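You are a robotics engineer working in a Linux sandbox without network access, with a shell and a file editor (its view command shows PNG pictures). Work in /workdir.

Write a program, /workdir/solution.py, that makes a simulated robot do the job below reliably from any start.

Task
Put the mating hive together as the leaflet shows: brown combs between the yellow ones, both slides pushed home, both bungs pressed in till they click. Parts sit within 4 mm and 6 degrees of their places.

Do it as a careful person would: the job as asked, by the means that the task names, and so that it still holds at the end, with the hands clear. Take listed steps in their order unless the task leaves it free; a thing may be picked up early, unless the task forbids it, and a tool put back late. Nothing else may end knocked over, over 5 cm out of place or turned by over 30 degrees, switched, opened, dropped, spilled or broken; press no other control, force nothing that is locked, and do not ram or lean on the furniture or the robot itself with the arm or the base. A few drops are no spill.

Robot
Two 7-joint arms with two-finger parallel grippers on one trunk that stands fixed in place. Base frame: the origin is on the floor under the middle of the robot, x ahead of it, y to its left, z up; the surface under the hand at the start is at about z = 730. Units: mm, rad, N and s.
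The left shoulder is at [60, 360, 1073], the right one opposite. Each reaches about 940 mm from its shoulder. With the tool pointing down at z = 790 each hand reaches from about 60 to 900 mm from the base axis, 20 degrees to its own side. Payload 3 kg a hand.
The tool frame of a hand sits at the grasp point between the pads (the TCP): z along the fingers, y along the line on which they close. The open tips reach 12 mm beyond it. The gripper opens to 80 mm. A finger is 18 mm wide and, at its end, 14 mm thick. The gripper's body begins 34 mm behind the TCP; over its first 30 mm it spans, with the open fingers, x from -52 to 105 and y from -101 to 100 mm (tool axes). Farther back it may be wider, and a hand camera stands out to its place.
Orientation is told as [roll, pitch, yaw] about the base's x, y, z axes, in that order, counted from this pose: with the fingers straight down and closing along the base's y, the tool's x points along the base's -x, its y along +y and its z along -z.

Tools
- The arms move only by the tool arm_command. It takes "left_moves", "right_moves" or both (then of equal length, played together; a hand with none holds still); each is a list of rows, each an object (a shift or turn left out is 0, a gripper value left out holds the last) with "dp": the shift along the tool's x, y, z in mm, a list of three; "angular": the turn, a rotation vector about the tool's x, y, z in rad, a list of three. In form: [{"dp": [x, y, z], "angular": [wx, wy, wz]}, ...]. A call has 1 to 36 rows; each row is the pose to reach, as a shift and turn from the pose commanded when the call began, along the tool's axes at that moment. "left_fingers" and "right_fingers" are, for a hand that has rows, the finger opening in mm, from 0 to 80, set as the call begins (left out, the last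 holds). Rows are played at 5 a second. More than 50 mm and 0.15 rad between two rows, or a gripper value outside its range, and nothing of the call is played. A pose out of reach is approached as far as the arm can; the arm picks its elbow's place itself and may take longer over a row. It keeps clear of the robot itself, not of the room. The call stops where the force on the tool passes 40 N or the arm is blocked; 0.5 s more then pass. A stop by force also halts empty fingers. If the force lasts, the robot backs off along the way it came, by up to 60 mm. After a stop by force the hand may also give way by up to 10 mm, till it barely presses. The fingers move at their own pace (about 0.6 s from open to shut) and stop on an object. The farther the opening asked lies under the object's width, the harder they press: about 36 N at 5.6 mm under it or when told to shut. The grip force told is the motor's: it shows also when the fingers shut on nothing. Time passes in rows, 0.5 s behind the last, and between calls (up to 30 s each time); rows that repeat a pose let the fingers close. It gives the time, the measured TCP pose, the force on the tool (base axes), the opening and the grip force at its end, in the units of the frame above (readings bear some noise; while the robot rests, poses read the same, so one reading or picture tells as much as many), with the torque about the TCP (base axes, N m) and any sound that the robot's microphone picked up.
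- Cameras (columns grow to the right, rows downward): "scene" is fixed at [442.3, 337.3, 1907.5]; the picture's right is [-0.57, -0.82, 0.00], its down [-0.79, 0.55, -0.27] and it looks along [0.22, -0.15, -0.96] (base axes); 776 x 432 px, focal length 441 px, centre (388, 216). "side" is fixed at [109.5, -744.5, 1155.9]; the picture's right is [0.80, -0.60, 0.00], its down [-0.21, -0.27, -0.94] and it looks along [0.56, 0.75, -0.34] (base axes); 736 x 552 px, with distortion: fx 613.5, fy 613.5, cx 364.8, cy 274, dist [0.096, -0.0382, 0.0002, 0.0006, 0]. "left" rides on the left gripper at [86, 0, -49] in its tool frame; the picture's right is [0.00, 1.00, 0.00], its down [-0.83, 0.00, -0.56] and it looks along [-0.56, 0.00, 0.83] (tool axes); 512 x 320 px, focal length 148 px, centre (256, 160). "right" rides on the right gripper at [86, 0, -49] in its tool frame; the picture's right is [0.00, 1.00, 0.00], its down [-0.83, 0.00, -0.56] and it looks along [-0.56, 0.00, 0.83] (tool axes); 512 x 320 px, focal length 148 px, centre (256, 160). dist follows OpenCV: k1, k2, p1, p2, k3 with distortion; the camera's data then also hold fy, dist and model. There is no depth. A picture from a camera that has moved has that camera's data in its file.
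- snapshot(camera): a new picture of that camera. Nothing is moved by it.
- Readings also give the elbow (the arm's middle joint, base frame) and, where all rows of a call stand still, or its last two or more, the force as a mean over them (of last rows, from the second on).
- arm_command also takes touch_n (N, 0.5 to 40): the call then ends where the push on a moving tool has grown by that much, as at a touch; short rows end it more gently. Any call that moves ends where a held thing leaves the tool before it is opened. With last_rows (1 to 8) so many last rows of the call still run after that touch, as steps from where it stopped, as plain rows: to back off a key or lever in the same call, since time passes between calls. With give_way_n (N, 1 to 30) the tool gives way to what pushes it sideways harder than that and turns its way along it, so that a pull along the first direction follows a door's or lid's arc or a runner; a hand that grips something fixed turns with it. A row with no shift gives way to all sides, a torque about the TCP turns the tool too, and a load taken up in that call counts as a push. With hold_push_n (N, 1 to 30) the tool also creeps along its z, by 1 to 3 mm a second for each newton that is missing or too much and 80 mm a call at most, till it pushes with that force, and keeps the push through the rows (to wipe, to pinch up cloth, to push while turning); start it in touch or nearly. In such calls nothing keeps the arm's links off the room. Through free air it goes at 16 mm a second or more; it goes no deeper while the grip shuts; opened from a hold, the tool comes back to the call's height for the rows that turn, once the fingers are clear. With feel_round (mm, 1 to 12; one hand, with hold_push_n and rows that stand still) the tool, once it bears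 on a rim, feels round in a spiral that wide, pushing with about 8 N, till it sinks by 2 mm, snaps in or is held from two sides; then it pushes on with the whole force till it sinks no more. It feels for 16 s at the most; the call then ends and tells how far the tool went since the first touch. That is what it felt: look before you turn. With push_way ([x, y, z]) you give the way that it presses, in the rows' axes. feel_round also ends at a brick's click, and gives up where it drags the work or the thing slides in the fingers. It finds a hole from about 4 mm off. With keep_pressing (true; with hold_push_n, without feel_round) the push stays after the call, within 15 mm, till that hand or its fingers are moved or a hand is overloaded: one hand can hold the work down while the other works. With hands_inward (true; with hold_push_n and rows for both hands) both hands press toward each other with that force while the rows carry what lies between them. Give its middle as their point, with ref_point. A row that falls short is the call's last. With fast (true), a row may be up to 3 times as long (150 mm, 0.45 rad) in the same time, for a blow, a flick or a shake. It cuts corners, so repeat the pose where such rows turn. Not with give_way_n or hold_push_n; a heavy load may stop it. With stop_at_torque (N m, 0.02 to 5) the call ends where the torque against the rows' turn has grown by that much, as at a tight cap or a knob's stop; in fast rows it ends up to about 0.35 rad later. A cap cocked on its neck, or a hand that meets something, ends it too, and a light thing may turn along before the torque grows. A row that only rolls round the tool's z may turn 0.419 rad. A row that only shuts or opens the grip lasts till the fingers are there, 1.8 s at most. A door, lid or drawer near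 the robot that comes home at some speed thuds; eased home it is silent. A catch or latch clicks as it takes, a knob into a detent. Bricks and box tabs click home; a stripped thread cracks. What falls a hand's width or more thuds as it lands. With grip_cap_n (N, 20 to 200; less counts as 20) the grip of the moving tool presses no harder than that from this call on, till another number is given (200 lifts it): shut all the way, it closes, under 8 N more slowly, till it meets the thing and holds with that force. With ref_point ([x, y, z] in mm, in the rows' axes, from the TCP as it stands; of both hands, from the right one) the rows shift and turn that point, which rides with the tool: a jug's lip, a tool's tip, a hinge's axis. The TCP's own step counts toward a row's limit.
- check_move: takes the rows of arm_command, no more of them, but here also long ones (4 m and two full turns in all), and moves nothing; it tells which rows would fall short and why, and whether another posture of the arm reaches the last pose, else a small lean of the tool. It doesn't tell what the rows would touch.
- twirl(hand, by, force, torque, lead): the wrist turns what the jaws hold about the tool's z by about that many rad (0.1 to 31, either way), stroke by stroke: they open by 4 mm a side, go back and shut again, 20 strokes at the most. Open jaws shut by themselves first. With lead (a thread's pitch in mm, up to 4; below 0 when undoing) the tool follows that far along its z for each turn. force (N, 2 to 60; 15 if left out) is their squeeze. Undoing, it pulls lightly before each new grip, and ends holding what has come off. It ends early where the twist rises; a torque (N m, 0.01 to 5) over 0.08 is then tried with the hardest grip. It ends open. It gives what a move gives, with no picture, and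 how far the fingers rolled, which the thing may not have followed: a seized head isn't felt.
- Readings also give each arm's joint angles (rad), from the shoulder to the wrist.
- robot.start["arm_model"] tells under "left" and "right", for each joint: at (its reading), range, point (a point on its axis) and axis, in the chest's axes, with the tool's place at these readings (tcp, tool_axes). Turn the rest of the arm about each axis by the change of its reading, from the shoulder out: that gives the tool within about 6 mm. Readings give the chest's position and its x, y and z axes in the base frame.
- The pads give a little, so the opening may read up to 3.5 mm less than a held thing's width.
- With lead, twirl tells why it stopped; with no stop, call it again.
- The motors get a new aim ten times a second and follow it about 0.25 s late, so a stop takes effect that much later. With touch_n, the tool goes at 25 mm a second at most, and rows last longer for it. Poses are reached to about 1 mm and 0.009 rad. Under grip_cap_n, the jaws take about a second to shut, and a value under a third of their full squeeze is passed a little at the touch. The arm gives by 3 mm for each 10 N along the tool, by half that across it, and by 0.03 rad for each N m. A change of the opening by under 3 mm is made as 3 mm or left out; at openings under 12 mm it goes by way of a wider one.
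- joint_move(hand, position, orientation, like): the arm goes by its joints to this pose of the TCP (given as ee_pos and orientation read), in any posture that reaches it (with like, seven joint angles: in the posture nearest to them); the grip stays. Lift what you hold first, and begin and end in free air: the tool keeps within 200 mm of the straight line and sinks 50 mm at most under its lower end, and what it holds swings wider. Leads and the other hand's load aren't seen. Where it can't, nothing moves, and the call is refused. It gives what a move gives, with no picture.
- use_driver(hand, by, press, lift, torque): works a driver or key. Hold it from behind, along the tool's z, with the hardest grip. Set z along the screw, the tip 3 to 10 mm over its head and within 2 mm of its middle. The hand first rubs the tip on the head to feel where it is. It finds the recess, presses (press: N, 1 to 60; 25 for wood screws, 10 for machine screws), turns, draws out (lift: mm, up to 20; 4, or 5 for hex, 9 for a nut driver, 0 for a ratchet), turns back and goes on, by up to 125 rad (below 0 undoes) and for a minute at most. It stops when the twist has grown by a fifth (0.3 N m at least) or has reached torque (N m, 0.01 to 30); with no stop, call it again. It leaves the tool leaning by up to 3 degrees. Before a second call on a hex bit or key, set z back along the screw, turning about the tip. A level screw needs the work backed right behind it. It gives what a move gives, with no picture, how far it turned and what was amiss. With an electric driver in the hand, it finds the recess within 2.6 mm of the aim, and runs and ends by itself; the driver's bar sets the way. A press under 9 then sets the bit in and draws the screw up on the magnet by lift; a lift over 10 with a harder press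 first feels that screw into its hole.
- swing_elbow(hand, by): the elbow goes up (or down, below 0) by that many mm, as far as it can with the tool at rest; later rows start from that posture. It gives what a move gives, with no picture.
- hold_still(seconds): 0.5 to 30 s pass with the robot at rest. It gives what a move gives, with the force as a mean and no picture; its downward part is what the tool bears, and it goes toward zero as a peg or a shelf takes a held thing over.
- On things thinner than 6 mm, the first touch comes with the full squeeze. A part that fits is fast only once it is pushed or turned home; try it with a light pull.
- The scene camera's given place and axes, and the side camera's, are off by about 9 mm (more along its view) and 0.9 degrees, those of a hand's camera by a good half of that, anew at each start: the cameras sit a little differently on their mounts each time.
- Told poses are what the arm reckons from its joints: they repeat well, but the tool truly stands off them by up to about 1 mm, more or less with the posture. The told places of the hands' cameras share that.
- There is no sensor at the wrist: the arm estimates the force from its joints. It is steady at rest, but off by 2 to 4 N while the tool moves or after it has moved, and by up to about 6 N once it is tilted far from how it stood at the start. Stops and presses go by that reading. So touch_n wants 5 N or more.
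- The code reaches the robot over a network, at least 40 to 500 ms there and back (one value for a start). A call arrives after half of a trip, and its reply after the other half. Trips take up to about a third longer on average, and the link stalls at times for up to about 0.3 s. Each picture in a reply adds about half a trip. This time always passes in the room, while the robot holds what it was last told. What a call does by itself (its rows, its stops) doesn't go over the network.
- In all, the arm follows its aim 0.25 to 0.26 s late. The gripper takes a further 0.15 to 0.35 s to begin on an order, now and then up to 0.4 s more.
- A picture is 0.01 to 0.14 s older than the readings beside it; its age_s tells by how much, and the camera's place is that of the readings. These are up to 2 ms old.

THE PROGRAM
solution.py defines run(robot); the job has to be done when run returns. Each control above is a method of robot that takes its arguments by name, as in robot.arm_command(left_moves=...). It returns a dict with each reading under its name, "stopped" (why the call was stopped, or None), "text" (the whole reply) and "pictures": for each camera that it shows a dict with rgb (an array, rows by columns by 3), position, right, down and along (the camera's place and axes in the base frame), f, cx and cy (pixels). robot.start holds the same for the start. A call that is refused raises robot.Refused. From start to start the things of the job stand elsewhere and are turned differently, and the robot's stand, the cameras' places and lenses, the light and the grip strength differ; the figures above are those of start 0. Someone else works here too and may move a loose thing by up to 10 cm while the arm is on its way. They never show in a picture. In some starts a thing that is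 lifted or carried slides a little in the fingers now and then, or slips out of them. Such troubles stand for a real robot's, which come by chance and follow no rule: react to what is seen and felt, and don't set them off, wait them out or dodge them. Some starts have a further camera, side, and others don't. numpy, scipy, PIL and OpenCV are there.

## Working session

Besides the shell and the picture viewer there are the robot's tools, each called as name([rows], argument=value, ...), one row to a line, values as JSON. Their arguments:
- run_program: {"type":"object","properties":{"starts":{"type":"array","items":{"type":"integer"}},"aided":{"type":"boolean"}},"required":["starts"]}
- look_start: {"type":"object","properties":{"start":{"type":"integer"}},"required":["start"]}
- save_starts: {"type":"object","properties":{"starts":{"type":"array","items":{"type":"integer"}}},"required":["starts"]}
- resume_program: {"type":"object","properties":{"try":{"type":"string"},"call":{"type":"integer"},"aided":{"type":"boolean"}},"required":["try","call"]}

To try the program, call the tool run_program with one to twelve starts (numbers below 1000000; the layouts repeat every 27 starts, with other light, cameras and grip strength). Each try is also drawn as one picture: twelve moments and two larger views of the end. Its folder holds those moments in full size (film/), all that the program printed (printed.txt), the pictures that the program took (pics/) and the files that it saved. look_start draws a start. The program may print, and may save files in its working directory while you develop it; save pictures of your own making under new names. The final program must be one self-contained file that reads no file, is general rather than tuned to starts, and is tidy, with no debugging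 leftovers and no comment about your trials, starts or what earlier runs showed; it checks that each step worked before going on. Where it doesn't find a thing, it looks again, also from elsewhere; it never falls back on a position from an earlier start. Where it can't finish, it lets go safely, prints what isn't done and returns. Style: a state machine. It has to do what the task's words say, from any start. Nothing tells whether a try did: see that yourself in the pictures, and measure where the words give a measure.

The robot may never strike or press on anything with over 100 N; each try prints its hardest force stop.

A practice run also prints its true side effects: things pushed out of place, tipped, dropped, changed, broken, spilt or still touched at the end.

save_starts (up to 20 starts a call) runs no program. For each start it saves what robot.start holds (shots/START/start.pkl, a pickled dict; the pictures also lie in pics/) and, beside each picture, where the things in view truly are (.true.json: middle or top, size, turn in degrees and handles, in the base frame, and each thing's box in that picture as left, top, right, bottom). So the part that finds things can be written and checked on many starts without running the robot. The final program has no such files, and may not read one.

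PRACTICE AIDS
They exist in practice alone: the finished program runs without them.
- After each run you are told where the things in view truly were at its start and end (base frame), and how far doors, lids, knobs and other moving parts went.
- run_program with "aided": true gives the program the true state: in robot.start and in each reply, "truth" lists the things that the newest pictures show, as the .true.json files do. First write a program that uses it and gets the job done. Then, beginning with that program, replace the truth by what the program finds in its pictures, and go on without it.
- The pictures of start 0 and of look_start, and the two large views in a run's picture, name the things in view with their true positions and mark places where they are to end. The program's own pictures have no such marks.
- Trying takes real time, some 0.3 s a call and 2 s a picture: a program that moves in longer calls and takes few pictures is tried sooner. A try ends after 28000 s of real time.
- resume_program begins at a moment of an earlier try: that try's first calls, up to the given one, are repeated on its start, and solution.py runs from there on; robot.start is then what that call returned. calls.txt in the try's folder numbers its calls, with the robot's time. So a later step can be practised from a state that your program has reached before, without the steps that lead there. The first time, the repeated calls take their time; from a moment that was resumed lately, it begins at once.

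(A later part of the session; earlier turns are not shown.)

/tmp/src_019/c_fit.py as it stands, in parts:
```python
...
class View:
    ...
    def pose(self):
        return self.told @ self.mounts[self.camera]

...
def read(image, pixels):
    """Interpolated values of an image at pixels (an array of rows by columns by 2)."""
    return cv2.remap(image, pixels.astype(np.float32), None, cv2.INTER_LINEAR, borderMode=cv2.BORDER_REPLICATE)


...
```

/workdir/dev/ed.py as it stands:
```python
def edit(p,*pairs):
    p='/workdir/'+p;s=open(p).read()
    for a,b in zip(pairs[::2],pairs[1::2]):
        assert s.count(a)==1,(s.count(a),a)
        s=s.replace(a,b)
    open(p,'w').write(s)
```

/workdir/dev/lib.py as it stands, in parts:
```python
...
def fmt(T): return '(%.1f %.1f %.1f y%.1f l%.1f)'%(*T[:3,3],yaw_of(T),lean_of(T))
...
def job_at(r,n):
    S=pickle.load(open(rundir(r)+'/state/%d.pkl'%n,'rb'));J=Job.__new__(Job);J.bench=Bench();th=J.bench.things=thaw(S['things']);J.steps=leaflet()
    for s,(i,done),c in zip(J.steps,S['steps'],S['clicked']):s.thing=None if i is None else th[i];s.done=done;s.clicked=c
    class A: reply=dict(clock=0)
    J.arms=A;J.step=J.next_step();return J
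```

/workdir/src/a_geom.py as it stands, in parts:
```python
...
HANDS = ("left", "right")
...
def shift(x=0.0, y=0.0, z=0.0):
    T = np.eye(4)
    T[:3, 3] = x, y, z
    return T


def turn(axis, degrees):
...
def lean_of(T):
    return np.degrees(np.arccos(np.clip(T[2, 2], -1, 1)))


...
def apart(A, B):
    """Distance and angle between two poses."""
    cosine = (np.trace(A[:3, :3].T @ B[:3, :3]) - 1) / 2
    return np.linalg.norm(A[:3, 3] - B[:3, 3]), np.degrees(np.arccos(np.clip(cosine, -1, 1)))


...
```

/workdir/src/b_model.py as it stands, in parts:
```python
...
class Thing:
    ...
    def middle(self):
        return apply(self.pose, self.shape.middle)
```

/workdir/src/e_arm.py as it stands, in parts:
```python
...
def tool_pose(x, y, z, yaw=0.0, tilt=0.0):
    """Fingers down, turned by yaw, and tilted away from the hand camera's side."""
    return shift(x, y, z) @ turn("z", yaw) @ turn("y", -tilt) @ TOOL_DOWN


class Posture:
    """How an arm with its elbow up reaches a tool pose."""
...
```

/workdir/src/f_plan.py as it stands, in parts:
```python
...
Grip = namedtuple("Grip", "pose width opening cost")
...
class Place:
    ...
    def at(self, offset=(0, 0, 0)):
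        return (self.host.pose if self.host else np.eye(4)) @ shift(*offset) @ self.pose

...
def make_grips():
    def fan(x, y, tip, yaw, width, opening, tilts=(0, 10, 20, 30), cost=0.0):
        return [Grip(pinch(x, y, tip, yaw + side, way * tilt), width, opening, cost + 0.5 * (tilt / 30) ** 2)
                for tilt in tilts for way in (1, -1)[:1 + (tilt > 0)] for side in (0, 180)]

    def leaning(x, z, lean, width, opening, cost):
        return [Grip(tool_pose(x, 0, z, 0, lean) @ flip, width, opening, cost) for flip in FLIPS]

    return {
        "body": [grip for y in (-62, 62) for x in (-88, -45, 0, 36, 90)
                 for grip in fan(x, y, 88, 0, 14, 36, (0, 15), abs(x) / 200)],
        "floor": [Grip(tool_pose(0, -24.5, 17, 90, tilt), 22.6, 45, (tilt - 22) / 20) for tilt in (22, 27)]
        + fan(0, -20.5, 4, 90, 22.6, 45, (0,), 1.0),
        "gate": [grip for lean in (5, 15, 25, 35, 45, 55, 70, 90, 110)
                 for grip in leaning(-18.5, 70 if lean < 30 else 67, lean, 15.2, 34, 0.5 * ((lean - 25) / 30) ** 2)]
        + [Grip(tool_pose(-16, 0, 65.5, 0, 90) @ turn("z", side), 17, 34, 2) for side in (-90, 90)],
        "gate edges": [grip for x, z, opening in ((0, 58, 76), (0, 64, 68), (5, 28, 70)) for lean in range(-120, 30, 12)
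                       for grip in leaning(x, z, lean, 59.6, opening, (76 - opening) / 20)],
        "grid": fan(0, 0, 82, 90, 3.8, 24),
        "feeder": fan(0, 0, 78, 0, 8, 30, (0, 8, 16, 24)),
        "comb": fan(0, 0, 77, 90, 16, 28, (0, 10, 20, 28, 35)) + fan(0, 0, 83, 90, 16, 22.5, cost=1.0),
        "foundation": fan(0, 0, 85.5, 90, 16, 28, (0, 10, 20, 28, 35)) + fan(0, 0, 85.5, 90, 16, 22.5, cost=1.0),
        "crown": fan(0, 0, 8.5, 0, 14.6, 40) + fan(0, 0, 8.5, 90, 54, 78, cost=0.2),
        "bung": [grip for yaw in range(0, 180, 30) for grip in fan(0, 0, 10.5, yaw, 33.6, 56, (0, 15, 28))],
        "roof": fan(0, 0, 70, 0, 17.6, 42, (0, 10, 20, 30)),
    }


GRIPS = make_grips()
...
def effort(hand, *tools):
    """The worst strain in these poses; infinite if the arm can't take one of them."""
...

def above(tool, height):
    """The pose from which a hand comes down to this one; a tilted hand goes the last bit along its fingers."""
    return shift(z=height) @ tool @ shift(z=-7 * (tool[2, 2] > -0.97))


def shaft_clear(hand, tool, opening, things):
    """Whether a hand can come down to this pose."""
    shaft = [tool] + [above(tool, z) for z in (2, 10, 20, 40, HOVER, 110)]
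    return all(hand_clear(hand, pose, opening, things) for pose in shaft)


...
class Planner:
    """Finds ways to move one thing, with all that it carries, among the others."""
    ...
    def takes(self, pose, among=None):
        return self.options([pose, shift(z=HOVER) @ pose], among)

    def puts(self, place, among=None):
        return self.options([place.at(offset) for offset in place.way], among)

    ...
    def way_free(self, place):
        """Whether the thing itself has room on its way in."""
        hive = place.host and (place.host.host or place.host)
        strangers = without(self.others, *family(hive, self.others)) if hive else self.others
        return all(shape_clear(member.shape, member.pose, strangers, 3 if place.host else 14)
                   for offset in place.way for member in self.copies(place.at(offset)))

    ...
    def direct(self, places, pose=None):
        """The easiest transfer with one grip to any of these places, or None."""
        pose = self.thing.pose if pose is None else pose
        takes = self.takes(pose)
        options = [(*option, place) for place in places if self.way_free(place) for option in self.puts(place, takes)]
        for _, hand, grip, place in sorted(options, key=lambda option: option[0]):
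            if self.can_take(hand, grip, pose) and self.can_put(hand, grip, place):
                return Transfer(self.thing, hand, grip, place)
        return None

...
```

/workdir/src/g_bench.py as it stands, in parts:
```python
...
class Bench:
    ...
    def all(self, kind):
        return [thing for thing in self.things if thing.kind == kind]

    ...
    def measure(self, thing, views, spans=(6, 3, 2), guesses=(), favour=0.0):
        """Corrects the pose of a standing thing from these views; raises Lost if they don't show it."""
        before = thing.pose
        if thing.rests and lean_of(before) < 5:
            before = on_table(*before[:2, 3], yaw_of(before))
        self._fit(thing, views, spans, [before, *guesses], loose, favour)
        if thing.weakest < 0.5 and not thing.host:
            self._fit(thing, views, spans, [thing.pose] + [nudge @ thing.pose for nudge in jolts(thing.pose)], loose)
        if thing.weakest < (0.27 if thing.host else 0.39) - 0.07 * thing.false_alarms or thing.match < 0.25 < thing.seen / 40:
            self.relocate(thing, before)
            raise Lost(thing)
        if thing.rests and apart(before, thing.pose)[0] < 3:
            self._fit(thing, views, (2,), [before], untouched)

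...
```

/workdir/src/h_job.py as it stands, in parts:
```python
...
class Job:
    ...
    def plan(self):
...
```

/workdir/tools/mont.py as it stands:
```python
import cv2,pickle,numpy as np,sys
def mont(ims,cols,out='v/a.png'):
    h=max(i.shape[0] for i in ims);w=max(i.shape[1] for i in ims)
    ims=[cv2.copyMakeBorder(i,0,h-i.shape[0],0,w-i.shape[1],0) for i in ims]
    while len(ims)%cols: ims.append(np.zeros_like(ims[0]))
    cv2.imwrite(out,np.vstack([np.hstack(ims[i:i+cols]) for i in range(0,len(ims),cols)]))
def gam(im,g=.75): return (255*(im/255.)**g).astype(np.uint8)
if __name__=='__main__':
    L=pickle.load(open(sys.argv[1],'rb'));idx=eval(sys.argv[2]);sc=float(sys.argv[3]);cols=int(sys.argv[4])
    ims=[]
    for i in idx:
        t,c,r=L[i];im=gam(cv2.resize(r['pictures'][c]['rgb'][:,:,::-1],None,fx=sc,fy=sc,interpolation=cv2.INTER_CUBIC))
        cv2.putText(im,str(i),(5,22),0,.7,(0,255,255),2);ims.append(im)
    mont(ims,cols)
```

```bash
cd /workdir && cat dev/lib.py dev/dbg2.py mk2 dev/t_plan.py dev/tp dev/sm dev/lg dev/sv.py dev/ed.py; nproc; free -g
```

```text
import sys,pickle,time,glob,json,os
sys.path.insert(0,'/workdir/tools')
for _f in sorted(glob.glob('/workdir/src/[a-y]*.py')): exec(compile(open(_f).read(),_f,'exec'))
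from mont import mont,gam
def fmt(T): return '(%.1f %.1f %.1f y%.1f l%.1f)'%(*T[:3,3],yaw_of(T),lean_of(T))
KIND={'hive body':'body','floor slide':'floor','entrance slide':'gate','queen grid':'grid','syrup feeder':'feeder','foundation frame':'foundation','comb frame':'comb','crown board':'crown','hive roof':'roof','cork bung':'bung','slotted block':'block','frame rack':'rack'}
def from_truth(L):
    out=[]
    for t in L:
        if t['name'] not in KIND: continue
        k=KIND[t['name']];R=turn('z',t['yaw'])@turn('y',-t['tilt'] if k=='gate' and t['tilt']<5 else t['tilt'] if k=='grid' else 0)
        if k=='gate' and t['tilt']>5: R=turn('z',t['yaw'])@turn('y',t['tilt']*(1 if t['tilt']>80 else -1))
        out.append(Thing(k,shift(*t['centre'])@R@shift(*-SHAPES[k].middle)))
    return out
def truth(s):
    T={}
    for f in sorted(glob.glob(f'/workdir/shots/{s%27}/pics/*.true.json')):
        for t in json.load(open(f))['things']: T[(t['name'],tuple(t['centre']))]=t
    return from_truth(T.values())
def load_views(path,keep_mounts=False):
    L=pickle.load(open(path,'rb'));m={c:np.eye(4) for c in HANDS+('scene',)};V=[]
    for e in L:
        T=e['told'];v=View(e['camera'],dict(rgb=e['rgb'],position=T[:3,3],right=T[:3,0],down=T[:3,1],along=T[:3,2],f=e['f'],cx=e['centre'][0]+.5,cy=e['centre'][1]+.5),e['mounts'] if keep_mounts else m,e['tools'],e['openings']);v.e=e;V.append(v)
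    return V
def start_views(s):
    st=pickle.load(open(f'/workdir/shots/{s}/start.pkl','rb'))
    class R: start=st
    a=Arms(R)
    return [View(c,st['pictures'][c],a.mounts,{h:a.tool(h) for h in HANDS},{h:80 for h in HANDS}) for c in('left','right','scene')]
def overlay(view,groups,sc=3,crop=None):
    im=gam(cv2.resize(np.clip(view.rgb,0,255).astype('u1')[:,:,::-1],None,fx=sc,fy=sc,interpolation=cv2.INTER_CUBIC))
    allp=[]
    for g in groups:
        if g.view is not view: continue
        px=view.project(apply(view.place(g.thing),g.points))[0];w=g.pull(.8)[1]/g.trust;allp.append(px)
        for p,a in zip(px,w): cv2.circle(im,tuple(np.round(((p+.5)*sc-.5)*16).astype(int)),12,(0,255,0) if a>.4 else (255,0,255),-1,cv2.LINE_AA,4)
    if crop and allp:
        p=np.vstack(allp);a=np.maximum(p.min(0)-crop,0)*sc;b=(p.max(0)+crop)*sc;im=im[int(a[1]):int(b[1]),int(a[0]):int(b[0])]
    return im
def draw(view,things,sc=2,crop=None):
    G=[Edges(view,t,things,2) for t in things];return overlay(view,[g for g in G if len(g.index)],sc,crop)
def thaw(L):
    th=[Thing(k,p,r) for k,p,r,_,_ in L]
    for t,e in zip(th,L): t.host=None if e[3] is None else th[e[3]];t.hand=e[4]
    return th
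def rundir(r): return glob.glob('/workdir/runs/%s*'%r)[0] if not os.path.isdir('/workdir/runs/'+r) else '/workdir/runs/'+r
def lv(r,n):
    e=pickle.load(open(rundir(r)+'/views/%d.pkl'%n,'rb'));T=e['told']
    v=View(e['camera'],dict(rgb=e['rgb'],position=T[:3,3],right=T[:3,0],down=T[:3,1],along=T[:3,2],f=e['f'],cx=e['centre'][0]+.5,cy=e['centre'][1]+.5),e['mounts'],e['tools'],e['openings']);v.e=e;v.things=thaw(e['things']);v.n=n;return v
def job_at(r,n):
    S=pickle.load(open(rundir(r)+'/state/%d.pkl'%n,'rb'));J=Job.__new__(Job);J.bench=Bench();th=J.bench.things=thaw(S['things']);J.steps=leaflet()
    for s,(i,done),c in zip(J.steps,S['steps'],S['clicked']):s.thing=None if i is None else th[i];s.done=done;s.clicked=c
    class A: reply=dict(clock=0)
    J.arms=A;J.step=J.next_step();return J

# ---- development harness
import re,sys,pickle,time,json,os,traceback
KIND={'hive body':'body','floor slide':'floor','entrance slide':'gate','queen grid':'grid','syrup feeder':'feeder','foundation frame':'foundation','comb frame':'comb','crown board':'crown','hive roof':'roof','cork bung':'bung','slotted block':'block','frame rack':'rack'}
class D: n=0;log=[];truth=[];job=None;clock=0;base=0;last={}
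def fmt(T): return '(%.1f %.1f %.1f y%.1f l%.1f)'%(*T[:3,3],yaw_of(T),lean_of(T))
def freeze(things): return [(t.kind,t.pose,t.rests,things.index(t.host) if t.host in things else None,t.hand) for t in things]
def thaw(L):
    th=[Thing(k,p,r) for k,p,r,_,_ in L]
    for t,e in zip(th,L): t.host=None if e[3] is None else th[e[3]];t.hand=e[4]
    return th
class Spy:
    def __init__(s,robot): s.r=robot;s.start=robot.start;s.Refused=robot.Refused
    def __getattr__(s,name):
        def call(**k):
            if D.n>CFG.get('calls',1300) or D.clock>2800 or time.process_time()>2000: raise SystemError('WATCHDOG')
            D.n+=1;r=getattr(s.r,name)(**k);D.clock=r.get('clock',D.clock)
            L=r.get('truth');L=L['things'] if isinstance(L,dict) else L
            if name=='snapshot' and L:
                if D.last.get('n')!=D.n-1:D.truth=[]
                D.truth+=[t for t in L if t not in D.truth];D.last['n']=D.n
            if name=='arm_command':
                h='left' if 'left_moves' in k else 'right'
                ex=[l[:170] for l in r['text'].splitlines() if not l.startswith(('stops so far','left_','right_','clock','chest','left j','right j')) and l.strip()];ex=[re.sub('the force on the tool changed by as much.*','TOUCH',l) for l in ex]
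                o={a:b for a,b in k.items() if 'moves' not in a and a!='push_way'}
                print('     #%d %.0fs %s %dr %s %s F%s op%.1f'%(D.n,D.clock,h[0],len(k[h+'_moves']),o or '',r[h+'_ee_pos'],r[h+'_wrist_force'],r[h+'_opening']),ex or '','q%.1f,%.1f'%tuple(r[h+'_joint angles'][0:3:2]) if abs(r[h+'_joint angles'][2])>1 else '')
            elif name!='snapshot':print('     #%d NOTE'%D.n,name,r[k['hand']+'_joint angles'],r['stopped'])
            return r
        return call
_snap=Arms.snapshot
def snapshot(self,camera):
    v=_snap(self,camera)
    e=dict(camera=camera,told=v.told,f=v.f,centre=v.centre,tools=v.tools,openings=v.openings,rgb=v.raw,mounts=dict(v.mounts),clock=D.clock,call=D.n,truth=list(D.truth),things=freeze(D.job.bench.things))
    os.makedirs('views',exist_ok=True);pickle.dump(e,open('views/%d.pkl'%D.n,'wb'));v.n=D.n
    return v
Arms.snapshot=snapshot
_vi=View.__init__
def vi(self,camera,picture,*a):
    _vi(self,camera,picture,*a);self.raw=picture['rgb']
View.__init__=vi
def versus(t,pose):
    m=apply(pose,t.shape.middle);c=[u for u in D.truth if KIND.get(u['name'])==t.kind]
    if not c:return ''
    u=min(c,key=lambda u:np.linalg.norm(m-u['centre']))
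    return 'err%s yaw%d/%d tilt%d'%((m-u['centre']).round(1),yaw_of(pose),u['yaw'],u['tilt'])
def spy_measure(name):
    f=getattr(Bench,name)
    def measure(self,t,views,*a,**k):
        b=t.pose
        try: return f(self,t,views,*a,**k)
        finally:
            d=apply(t.pose,t.shape.middle)-apply(b,t.shape.middle)
            print('   see v%s %s%s m%.2f w%.2f n%d d%s %.1fdeg %s'%([v.n for v in views][-2:],t.kind,'(held)'*bool(t.hand),t.match,t.weakest,t.seen,d.round(1),apart(b,t.pose)[1],versus(t,views[0].place(t))))
    setattr(Bench,name,measure)
spy_measure('measure');spy_measure('measure_held')
def wrap_state(st):
    f=getattr(Job,st.name.lower())
    def g(self):
        D.tr=getattr(D,'tr',0)+1
        if D.tr>900 or self.step.setbacks>CFG.get('sb',4): raise SystemError('WATCHDOG')
        print('%s [%s] #%d %.0fs cpu%.0f'%(st.name,self.step.name,D.n,D.clock,time.process_time()))
        if st is State.PLAN or st is State.CHOOSE:
            th=self.bench.things;os.makedirs('state',exist_ok=True)
            pickle.dump(dict(things=freeze(th),steps=[(th.index(s.thing) if s.thing in th else None,s.done) for s in self.steps],clicked=[s.clicked for s in self.steps],reviews=list(self.reviews),mounts=dict(self.arms.mounts)),open('state/%d.pkl'%D.n,'wb'))
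            if st is State.PLAN and CFG.get('stop')==self.step.name and self.next_step() is self.step:return State.END
        if st is State.RECOVER:
            self.arms.snapshot('scene');D.truth=D.truth[:];print('   TRUE',[(KIND.get(u['name']),u['centre'],u['yaw'],u['tilt']) for u in D.truth if KIND.get(u['name'],'') in(self.step.kind,self.lost and self.lost.kind)])
        r=f(self)
        if st is State.PLAN and isinstance(self.move,Transfer):
            m=self.move;print('   plan',m.thing.kind,m.hand,fmt(m.thing.pose),'->',fmt(m.place.at()),'grip',m.grip.pose[:3,3].round(),'tilt %.0f'%(180-lean_of(m.place.at()@m.grip.pose)))
        if st is State.SEARCH and self.lost:print('   found',self.lost.kind,fmt(self.lost.pose),'m%.2f w%.2f'%(self.lost.match,self.lost.weakest),versus(self.lost,self.lost.pose))
        if st is State.SURVEY:
            for t in self.bench.things:print('   ',t.kind,fmt(t.pose),'m%.2f w%.2f p%.2f'%(t.match,t.weakest,t.paint),versus(t,t.pose))
        return r
    setattr(Job,st.name.lower(),g)
for _s in State:
    if _s is not State.END:wrap_state(_s)
_sd=Step.seated
def seated(self,*a):
    r=_sd(self,*a);print('   miss %s out %.1f aside %.1f deg %.1f'%(self.kind,*self.misses()),r);return r
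Step.seated=seated
def run(robot):
    sys.stdout=open('log.txt','w',buffering=1);np.set_printoptions(suppress=True,linewidth=200)
    job=D.job=Job(Spy(robot));state=State.SURVEY
    if CFG.get('resume') and robot.start['clock']>1:
        d,n=CFG['resume'];D.n=n;S=pickle.load(open('/workdir/%s/state/%d.pkl'%(d,n),'rb'))
        th=job.bench.things=thaw(S['things']);job.arms.mounts.update(S['mounts']);state=State.CHOOSE
        for s,(i,done),c in zip(job.steps,S['steps'],S.get('clicked',[True]*13)):s.thing=None if i is None else th[i];s.done=done;s.clicked=c and s.thing is not None
        job.reviews=S.get('reviews',job.reviews)
    try: job.run(state)
    except Exception: print(traceback.format_exc())
#!/bin/bash
# ./mk2 "dict(resume=('runs/016_start0',80),stop='feeder')"
cd /workdir; (cat src/[a-y]*.py; echo; echo "CFG=${1:-dict()}"; cat dev/dbg2.py) > solution.py; python -m py_compile solution.py
exec(open('/workdir/dev/lib.py').read())
def tilt(T): return round(np.degrees(np.arccos(min(-T[2,2],1)))*np.sign(-T[2,0]+1e-9))
def world(s):
    th=truth(s);K={t.kind:t for t in th}
    for t in th:
        if t.kind in('comb','foundation'):t.host=K['rack']
        elif t.kind=='grid' or (t.kind=='gate' and lean_of(t.pose)<6):t.host=K['block']
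        elif t.kind!='gate':t.pose[2,3]=TABLE
        elif lean_of(t.pose)>60:t.pose[2,3]+=TABLE-apply(t.pose,t.shape.corners)[:,2].min()
    if os.path.exists('/workdir/dev/leaf.pkl'):
        L=pickle.load(open('/workdir/dev/leaf.pkl','rb'))[s];th.append(Thing('leaflet',L if 890<L[0,3]<1010 and s!=23 else on_table(950,400,-90)))
    return th,K
def simulate(s,noise=0):
    th,K=world(s);out=[];t0=time.time();B=K['body'];slow=0
    J=Job.__new__(Job);J.bench=Bench();J.bench.things=th;J.steps=leaflet();put=J.bench.relocate;J.step=J.steps[0];J.arms=type('A',(),dict(reply=dict(clock=0)));state=State.CHOOSE
    for k in range(70):
        if state is State.CHOOSE:J.step=J.next_step()
        st=J.step
        if st is None:break
        t1=time.time()
        try:state=J.plan()
        except Trouble:
            out.append('FAIL-'+st.kind);break
        slow=max(slow,time.time()-t1)
        if state is State.CHOOSE:continue
        tr=J.move;t=tr.thing;state=State.PLAN
        if isinstance(tr,Push):
            T=t.host.pose@tr.poke;ef=effort(tr.hand,T)
            (t.kind=='floor' or ef>.5) and out.append('P%s%d%s'%(tr.hand[0],tilt(T),'' if ef<.5 else '~%.1f'%ef));t.pose=st.place().at();st.done=True;state=State.CHOOSE
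        elif isinstance(tr,Pull):
            al=apply(inverse(t.pose),tr.press[:3,3])[0];[setattr(t,'pose',towed(t.pose,al,tr.way/8)) for _ in range(8)];out.append('pull%d@%d(%d,%d)'%(tilt(tr.press),al,*tr.way[:2]))
        elif tr.track:
            out.append('B[%s]%s(%d,%d,%d)'%(st.kind[:2],tr.hand[0],*tr.place.pose[:2,3],yaw_of(tr.place.pose)));put(B,tr.place.pose)
        elif tr.place.leaning:out.append('flip%s'%tr.hand[0]);t.pose=leaned(tr.place.pose,90);t.host=None
        elif not tr.place.host:out.append('relay[%s]%s(%d,%d)'%(t.kind[:2],tr.hand[0],*tr.place.pose[:2,3]));t.pose=tr.place.pose;t.host=None
        else:
            a=t.pose@tr.grip.pose;b=tr.place.at(tr.place.way[0])@tr.grip.pose;e=tr.place.at(tr.place.way[-1])@tr.grip.pose
            r=route(tr.hand,a,b,tr.grip.width,without(th,t),Thing(t.kind,inverse(tr.grip.pose)));ef=effort(tr.hand,a,b,e)
            (st.kind in('gate','roof') or ef>.5 or not r) and out.append('%s%s%d%s%s'%(st.kind[:2],tr.hand[0].upper(),tilt(e),'' if ef<.5 else '~%.1f'%ef,'' if r else 'NOROUTE'))
            put(t,tr.place.at(tr.place.way[-1] if t.kind=='floor' else 0*UP));t.host=tr.place.host;st.thing=t;st.done=t.kind not in POKES;state=State.CHOOSE
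    print(s,' '.join(out),'%ds/%d'%(time.time()-t0,slow),flush=True)
if len(sys.argv)>1:
    for s in eval(sys.argv[1]):simulate(s)
#!/bin/bash
export OMP_NUM_THREADS=1 OPENBLAS_NUM_THREADS=1; cd /workdir; L=${1:-"list(range(27))"}
python dev/t_plan.py "$L[::2]" > /tmp/a & python dev/t_plan.py "$L[1::2]" > /tmp/b; wait; cat /tmp/a /tmp/b | sort -n
#!/usr/bin/env python
import sys,glob,re
for d in sorted(glob.glob('/workdir/runs/%s*'%sys.argv[1]),key=lambda d:int(d.split('start')[1])):
    L=open(d+'/log.txt').read().splitlines();st='';out=[];last=None;end=''
    for l in L:
        m=re.match(r'([A-Z_]+) \[(.*)\] (#\d+) (\d+s)',l)
        if m:
            end=m[1]+m[3]+' '+m[4]
            if m[1]!='RECOVER':st=m[1]+m[3]
        elif re.match(r'[a-z][a-z 0-9]*: ',l):
            t=re.sub(r'the (left|right) arm stopped: (stopped in row \d+ \(\w+ hand\): )?','',l);t=re.sub('the force on the tool changed.*','TOUCH',t);t=re.sub(';.*','',t)
            key=(st.split('#')[0],t)
            if key==last: out[-1]+='+'
            else: out.append(st+' '+t)
            last=key
        elif l.startswith(('SKIP','Not done','   found','   NOTE')) or 'Error' in l: out.append(l.strip()[:110]);last=None
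    print('==',d.split('/')[-1],end);[print('  ',o[:150]) for o in out[:int(sys.argv[2]) if len(sys.argv)>2 else 25]]
#!/bin/bash
# dev/lg RUN FROM [N]: log without the plain moves
awk -v n=$2 '/^[A-Z]+ \[/{split($0,a,"#");split(a[2],b," ");if(b[1]>=n)p=1} p' /workdir/runs/$1*/log.txt | grep -v "r  \[.*op[0-9.]* $\|_fingers': 80" | sed "s/'//g;s/left_//;s/right_//" | cut -c1-200 | head -${3:-100}
# sv.py RUN '[n,..]' scale cols [kinds|-] [crop]
exec(open('/workdir/dev/lib.py').read())
A=sys.argv;sc=float(A[3]);ims=[]
for n in eval(A[2]):
    r=A[1]
    if isinstance(n,tuple):r,n=n
    v=lv(r,n);K=A[5].split(',') if len(A)>5 else []
    G=[Edges(v,t,v.things,2) for t in v.things if t.kind in K or 'all' in K];im=overlay(v,[g for g in G if len(g.index)],sc)
    if len(A)>6: x0,y0,x1,y1=[int(q*sc) for q in eval(A[6])];im=np.ascontiguousarray(im[y0:y1,x0:x1])
    cv2.putText(im,str(n),(5,22),0,.7,(0,255,255),2);ims.append(im)
mont(ims,int(A[4]))
def edit(p,*pairs):
    p='/workdir/'+p;s=open(p).read()
    for a,b in zip(pairs[::2],pairs[1::2]):
        assert s.count(a)==1,(s.count(a),a)
        s=s.replace(a,b)
    open(p,'w').write(s)
2
               total        used        free      shared  buff/cache   available
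Mem:               3           0           2           0           0           3
Swap:              0           0           0
```

```bash
cd /workdir && ls runs/027_start21 runs/027_start21/* | head -60; cat runs/027_start21/printed.txt | head -30; ls shots | wc -l; ls shots/21 shots/21/*
```

```text
runs/027_start21/calls.txt
runs/027_start21/film.png
runs/027_start21/log.txt
runs/027_start21/printed.txt
runs/027_start21/solution.py

runs/027_start21:
calls.txt
film
film.png
log.txt
pics
printed.txt
solution.py
state
views

runs/027_start21/film:
00_0s.png
01_13s.png
02_20s.png
03_33s.png
04_49s.png
05_79s.png
06_93s.png
07_98s.png
08_110s.png
09_128s.png
10_136s.png
11_171s.png

runs/027_start21/pics:
000_left.json
000_left.png
000_right.json
000_right.png
000_scene.json
000_scene.png
000_side.json
000_side.png
005_left.json
005_left.png
008_left.json
008_left.png
010_left.json
010_left.png
013_left.json
013_left.png
016_left.json
016_left.png
020_right.json
020_right.png
022_right.json
022_right.png
025_right.json
025_right.png
027_right.json
027_right.png
030_right.json
030_right.png
30
shots/21/start.pkl

shots/21:
pics
start.pkl

shots/21/pics:
000_left.json
000_left.png
000_left.true.json
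000_right.json
000_right.png
000_right.true.json
000_scene.json
000_scene.png
000_scene.true.json
000_side.json
000_side.png
000_side.true.json
```

View /workdir/runs/027_start21/film.png

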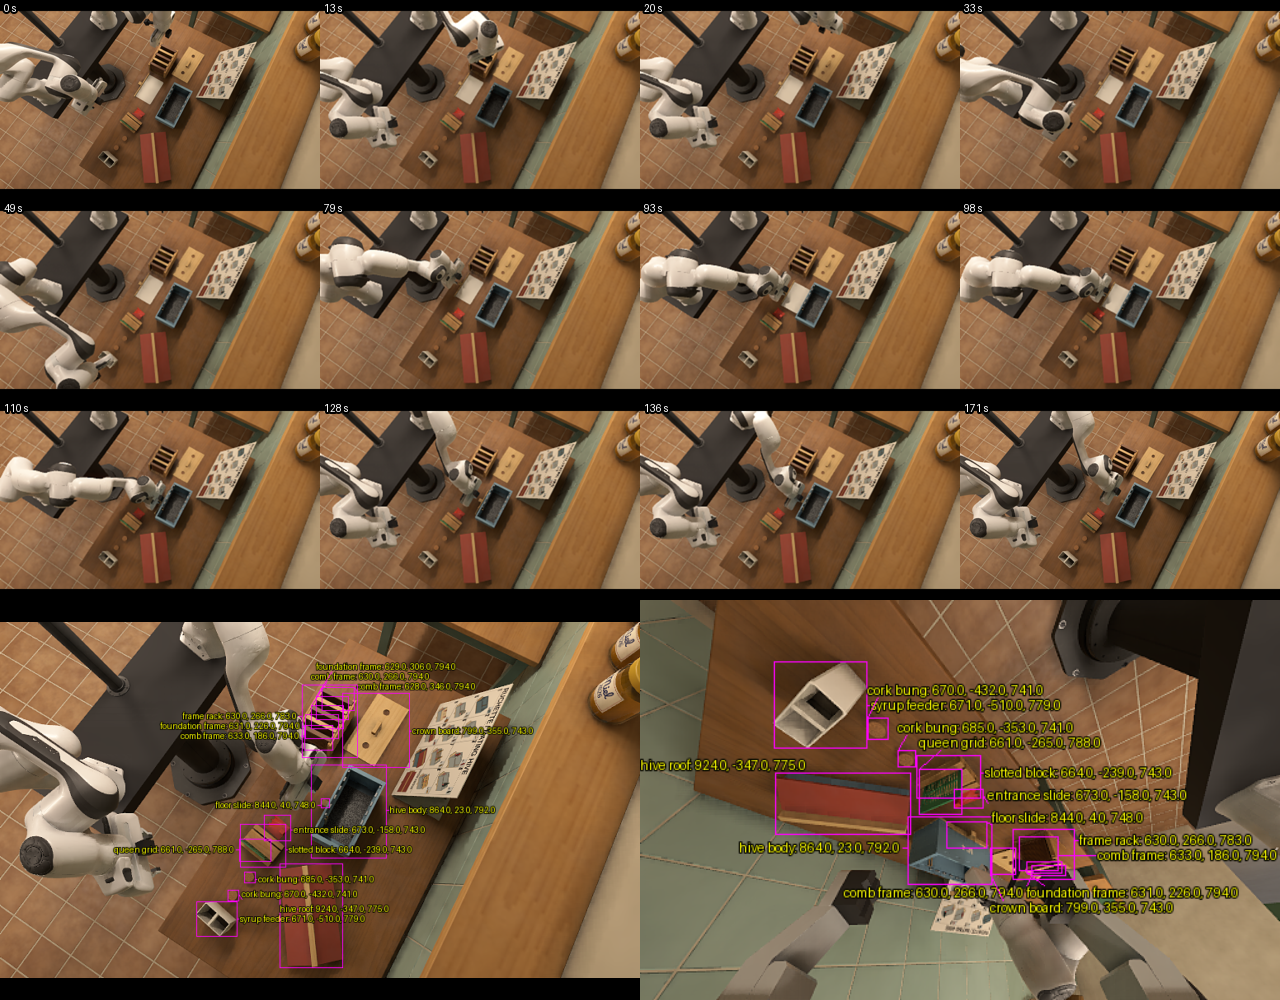

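```bash
cd /workdir && cat > dev/x6.py <<'E'
exec(open('/workdir/dev/lib.py').read())
J=job_at('027_start21',63)
th=J.bench.things
for t in th: print(t.kind,fmt(t.pose),t.middle.round(),t.rests,t.host and t.host.kind)
g=J.bench.all('gate')[0];P=Planner(g,th)
print(g.pose.round(2))
for name in ('gate','gate edges'):
  for hand in HANDS:
    for grip in GRIPS[name]:
        T=g.pose@grip.pose
        if T[2,2]>-0.3: continue
        po=Posture(hand,T)
        blockers=[t.kind for t in th if not shaft_clear(hand,T,grip.opening,[t])]
        if effort(hand,T)<np.inf: print(name,hand,grip.pose[:3,3].round(),'tilt',round(180-lean_of(T)),'ef %.1f'%effort(hand,T,shift(z=70)@T),'table' if not shaft_clear(hand,T,grip.opening,[]) else blockers)
E
OMP_NUM_THREADS=1 python dev/x6.py
```

```text
roof (923.7 -347.0 730.0 y-53.2 l0.0) [ 924. -347.  775.] True None
body (865.6 4.9 730.0 y-87.8 l0.0) [865.  23. 793.] True None
floor (796.6 2.3 738.7 y-87.8 l0.0) [845.   4. 748.] False body
crown (799.0 356.2 730.0 y-91.5 l0.0) [799. 356. 743.] True None
comb (629.6 266.5 748.0 y-88.2 l0.0) [630. 266. 794.] False rack
comb (627.0 346.4 748.0 y-88.2 l0.0) [627. 346. 794.] False rack
comb (632.1 186.5 748.0 y-88.2 l0.0) [632. 187. 794.] False rack
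foundation (630.8 226.5 748.0 y-88.2 l0.0) [631. 227. 794.] False rack
foundation (628.3 306.5 748.0 y-88.2 l0.0) [628. 306. 794.] False rack
rack (629.5 266.7 730.0 y-88.1 l0.0) [630. 267. 783.] True None
block (663.6 -238.7 730.0 y82.3 l0.0) [ 664. -239.  743.] True None
grid (659.9 -263.0 735.7 y82.4 l2.1) [ 660. -265.  788.] False block
gate (635.0 -151.4 732.0 y-55.8 l90.0) [ 671. -158.  743.] True None
leaflet (969.4 365.0 729.0 y-89.3 l0.0) [1033.  366.  865.] True None
feeder (669.9 -511.0 730.0 y81.6 l0.0) [ 670. -511.  779.] True None
bung (668.4 -432.0 730.0 y0.1 l0.0) [ 668. -432.  741.] True None
bung (683.5 -352.5 730.0 y0.2 l0.0) [ 683. -352.  741.] True None
[[ 0.0000e+00  1.9000e-01  9.8000e-01  6.3503e+02]
 [-0.0000e+00  9.8000e-01 -1.9000e-01 -1.5135e+02]
 [-1.0000e+00 -0.0000e+00  0.0000e+00  7.3200e+02]
 [ 0.0000e+00  0.0000e+00  0.0000e+00  1.0000e+00]]
gate left [-18.   0.  67.] tilt 20 ef 0.4 ['grid']
gate left [-18.   0.  67.] tilt 20 ef 0.4 ['grid']
gate right [-18.   0.  67.] tilt 35 ef 1.1 ['body', 'block', 'grid']
gate right [-18.   0.  67.] tilt 35 ef 1.1 table
gate right [-18.   0.  67.] tilt 20 ef 0.0 ['grid']
gate right [-18.   0.  67.] tilt 20 ef 0.0 ['grid']
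gate right [-18.   0.  67.] tilt 0 ef 0.0 ['grid']
gate right [-18.   0.  67.] tilt 0 ef 0.0 ['grid']
gate right [-18.   0.  67.] tilt 20 ef 0.8 ['grid']
gate right [-18.   0.  67.] tilt 20 ef 0.8 ['grid']
gate right [-16.   0.  66.] tilt 0 ef 0.0 ['grid']
```

```bash
cd /workdir && cat > /tmp/e.py <<'E'
exec(open('/workdir/dev/ed.py').read())
edit('src/f_plan.py',
'''        + [Grip(tool_pose(-16, 0, 65.5, 0, 90) @ turn("z", side), 17, 34, 2) for side in (-90, 90)],''',
'''        + [grip._replace(pose=turn("y", -90) @ grip.pose) for grip in fan(65.5, 0, 3.5, 90, 17, 34, (0, 12, 24, 34), 2)],''',
'''        takes = self.takes(pose)
        options = [(*option, place) for place in places if self.way_free(place) for option in self.puts(place, takes)]
''','''        takes = self.takes(pose)
        options = [(cost + winding(hand, pose @ grip.pose, place.at() @ grip.pose) / 300, hand, grip, place)
                   for place in places if self.way_free(place) for cost, hand, grip in self.puts(place, takes)]
''',
'''def above(tool, height):''','''def winding(hand, start, end):
    """By how many degrees the wrist turns between two poses."""
    return abs(Posture(hand, end).twist - Posture(hand, start).twist)


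def above(tool, height):''')
edit('src/g_bench.py',
'''        if thing.weakest < (0.27 if thing.host else 0.39) - 0.07 * thing.false_alarms or thing.match < 0.25 < thing.seen / 40:''',
'''        in_place = thing.match > 0.5 and max(apart(before, thing.pose)) < 2.5
        least = (0.27 if thing.host else 0.33 if in_place else 0.39) - 0.07 * thing.false_alarms
        if thing.weakest < least or thing.match < 0.25 < thing.seen / 40:''')
E
python /tmp/e.py; cat >> dev/x6.py <<'E'
t0=time.time();print(J.plan(),time.time()-t0);m=J.move;print(m.thing.kind,m.hand,fmt(m.place.at()),m.grip.cost,180-lean_of(m.thing.pose@m.grip.pose))
E
OMP_NUM_THREADS=1 python dev/x6.py | tail -12; time dev/tp
```

```text
gate right [-16.   0.  66.] tilt 0 ef 0.0 ['grid']
gate right [-18.   0.  66.] tilt 12 ef 0.1 ['grid']
gate right [-18.   0.  66.] tilt 12 ef 0.0 ['body']
gate right [-18.   0.  66.] tilt 12 ef 0.5 []
gate right [-19.   0.  66.] tilt 24 ef 0.0 ['block', 'grid']
gate right [-19.   0.  66.] tilt 24 ef 0.0 ['body']
gate right [-19.   0.  66.] tilt 24 ef 0.0 ['grid']
gate right [-19.   0.  66.] tilt 34 ef 0.2 table
gate right [-19.   0.  66.] tilt 34 ef 0.0 ['body']
gate right [-19.   0.  66.] tilt 34 ef 0.2 ['grid']
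State.APPROACH 43.35771679878235
body left (840.0 30.0 730.0 y-85.0 l0.0) 0.565 15.007432658100726
0 flR22~1.0 Pl28 gaL15 B[gr]l(760,10,-80) roR-20 4s/1
1 B[fl]l(834,19,-115) B[fl]l(810,20,-95) flR22~0.7 Pr28 gaL25 B[gr]l(770,10,-80) roR10~1.0 6s/1
2 B[fl]l(870,-10,180) B[fl]r(830,-10,-95) relay[fl]l(601,0) flR22~1.1 Pr28 B[ga]r(820,0,-90) gaL5 B[gr]r(730,-10,-90) pull30@0(-60,0) roR10 41s/17
3 B[fl]l(891,44,180) B[fl]l(899,18,-140) B[fl]r(830,-10,-90) flL22~0.9 Pl16 flipr gaL55~0.7 B[gr]r(730,-10,-90) pull20@0(-19,0) roR-30 9s/1
4 flR22~0.7 Pr28 gaL5~1.2 B[gr]l(730,30,-95) crL-10~0.6 roR10~0.7 4s/1
5 B[fl]r(860,-100,-65) B[fl]r(820,-80,-90) Pl28 gaL35~0.7 B[gr]r(750,-90,-100) crL-10~0.6 roR-20~0.6 6s/1
6 flR22~0.9 Pr28 gaL25~0.9 B[gr]r(740,10,-100) roR10~0.7 4s/1
7 B[fl]l(890,30,180) B[fl]l(810,20,-100) flR22~0.5 Pr28 B[ga]l(810,30,-90) gaL15 B[gr]l(770,10,-80) pull30@0(-66,-45) roR-30 8s/1
8 relay[fl]l(601,0) flR22~1.1 Pr28 B[ga]r(820,-20,-90) gaL35 B[gr]r(740,-30,-95) roR-10~0.9 6s/1
9 Pl28 flipr gaL55~0.5 B[gr]r(730,-70,-90) pull20@0(-79,7) roR0 5s/1
10 B[fl]l(860,26,-120) B[fl]r(820,30,-100) flR22~0.6 Pr28 B[ga]l(830,-10,-85) gaL25 B[gr]r(790,0,-85) coL10~0.5 roR-30~0.7 12s/4
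11 B[fl]l(840,30,-105) flR22~0.5 Pr28 B[ga]r(840,-10,-90) gaL45~0.9 B[gr]l(730,20,-90) roR-30~1.3 10s/4
12 flL22~0.6 Pl28 B[ga]r(850,-80,-80) relay[ga]r(551,0) flipl gaL35 B[gr]r(710,-50,-85) roR-20 52s/44
13 Pr28 B[ga]l(820,20,-85) gaL25 B[gr]l(730,70,-90) pull20@0(-66,-45) roR10 6s/2
14 Pr28 B[ga]l(820,60,-90) relay[ga]l(590,38) flipl gaL45 B[gr]l(730,10,-90) pull20@-70(-33,-94) roR-30 57s/47
15 flL22~0.9 Pl16 B[ga]r(850,-50,-85) flipr gaL35 B[gr]r(750,-60,-85) roR-10 48s/44
16 flR22~1.3 Pr16 gaL15 B[gr]l(740,0,-95) pull20@0(-39,0) roR-10~1.1 4s/1
17 B[fl]l(890,10,175) B[fl]l(889,10,-135) B[fl]r(820,0,-90) flL22~1.3 Pl16 B[ga]r(810,20,-95) relay[ga]r(623,19) flipl gaL55~0.9 B[gr]l(750,-30,-95) pull10@-69(-39,-2) roR-30 66s/54
18 flR22~1.1 Pr16 relay[ga]l(608,32) gaL35 B[gr]l(730,-10,-90) pull38@0(-79,0) roR10 4s/1
19 flL22~1.0 Pl16 B[ga]r(820,0,-85) gaL25 B[gr]r(730,10,-90) pull10@-70(-39,-4) roR-30 5s/1
20 flL22~2.0 Pl28 flipr gaL45 B[gr]l(730,-10,-90) pull30@-69(-79,6) roR-30~0.6 5s/1
21 flR22~0.8 Pl28 B[ga]l(840,-10,-85) gaL-70~0.9 B[gr]l(730,-30,-90) pull30@0(-29,-52) roR-20~1.1 9s/4
22 flR22~1.3 Pl28 relay[ga]r(590,38) flipl gaL45 B[gr]l(730,-10,-90) pull20@0(-19,0) roR-30~0.5 7s/2
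23 flR22~0.7 Pr28 B[ga]l(830,40,-90) relay[ga]l(571,-32) gaL45 B[gr]l(730,70,-90) pull38@-69(-99,0) roR-30 48s/44
24 flR22~0.8 Pr28 B[ga]l(830,-10,-85) gaL25 B[gr]r(730,-20,-90) roR-30~0.7 7s/3
25 flR22~1.1 Pl28 gaL25 B[gr]l(730,-10,-90) pull30@0(-79,2) roR10 4s/1
26 B[fl]r(850,-20,-90) flL22~0.7 Pl16 B[ga]r(840,-20,-80) gaL15 B[gr]l(780,-30,-105) buR15~0.9 pull20@70(-104,-58) roR10 12s/6
real	3m59.256s
user	7m37.002s
sys	0m3.446s
```

```bash
cd /workdir && ./mk2 "dict(calls=900, sb=5)"
```

```text
(no output)
```

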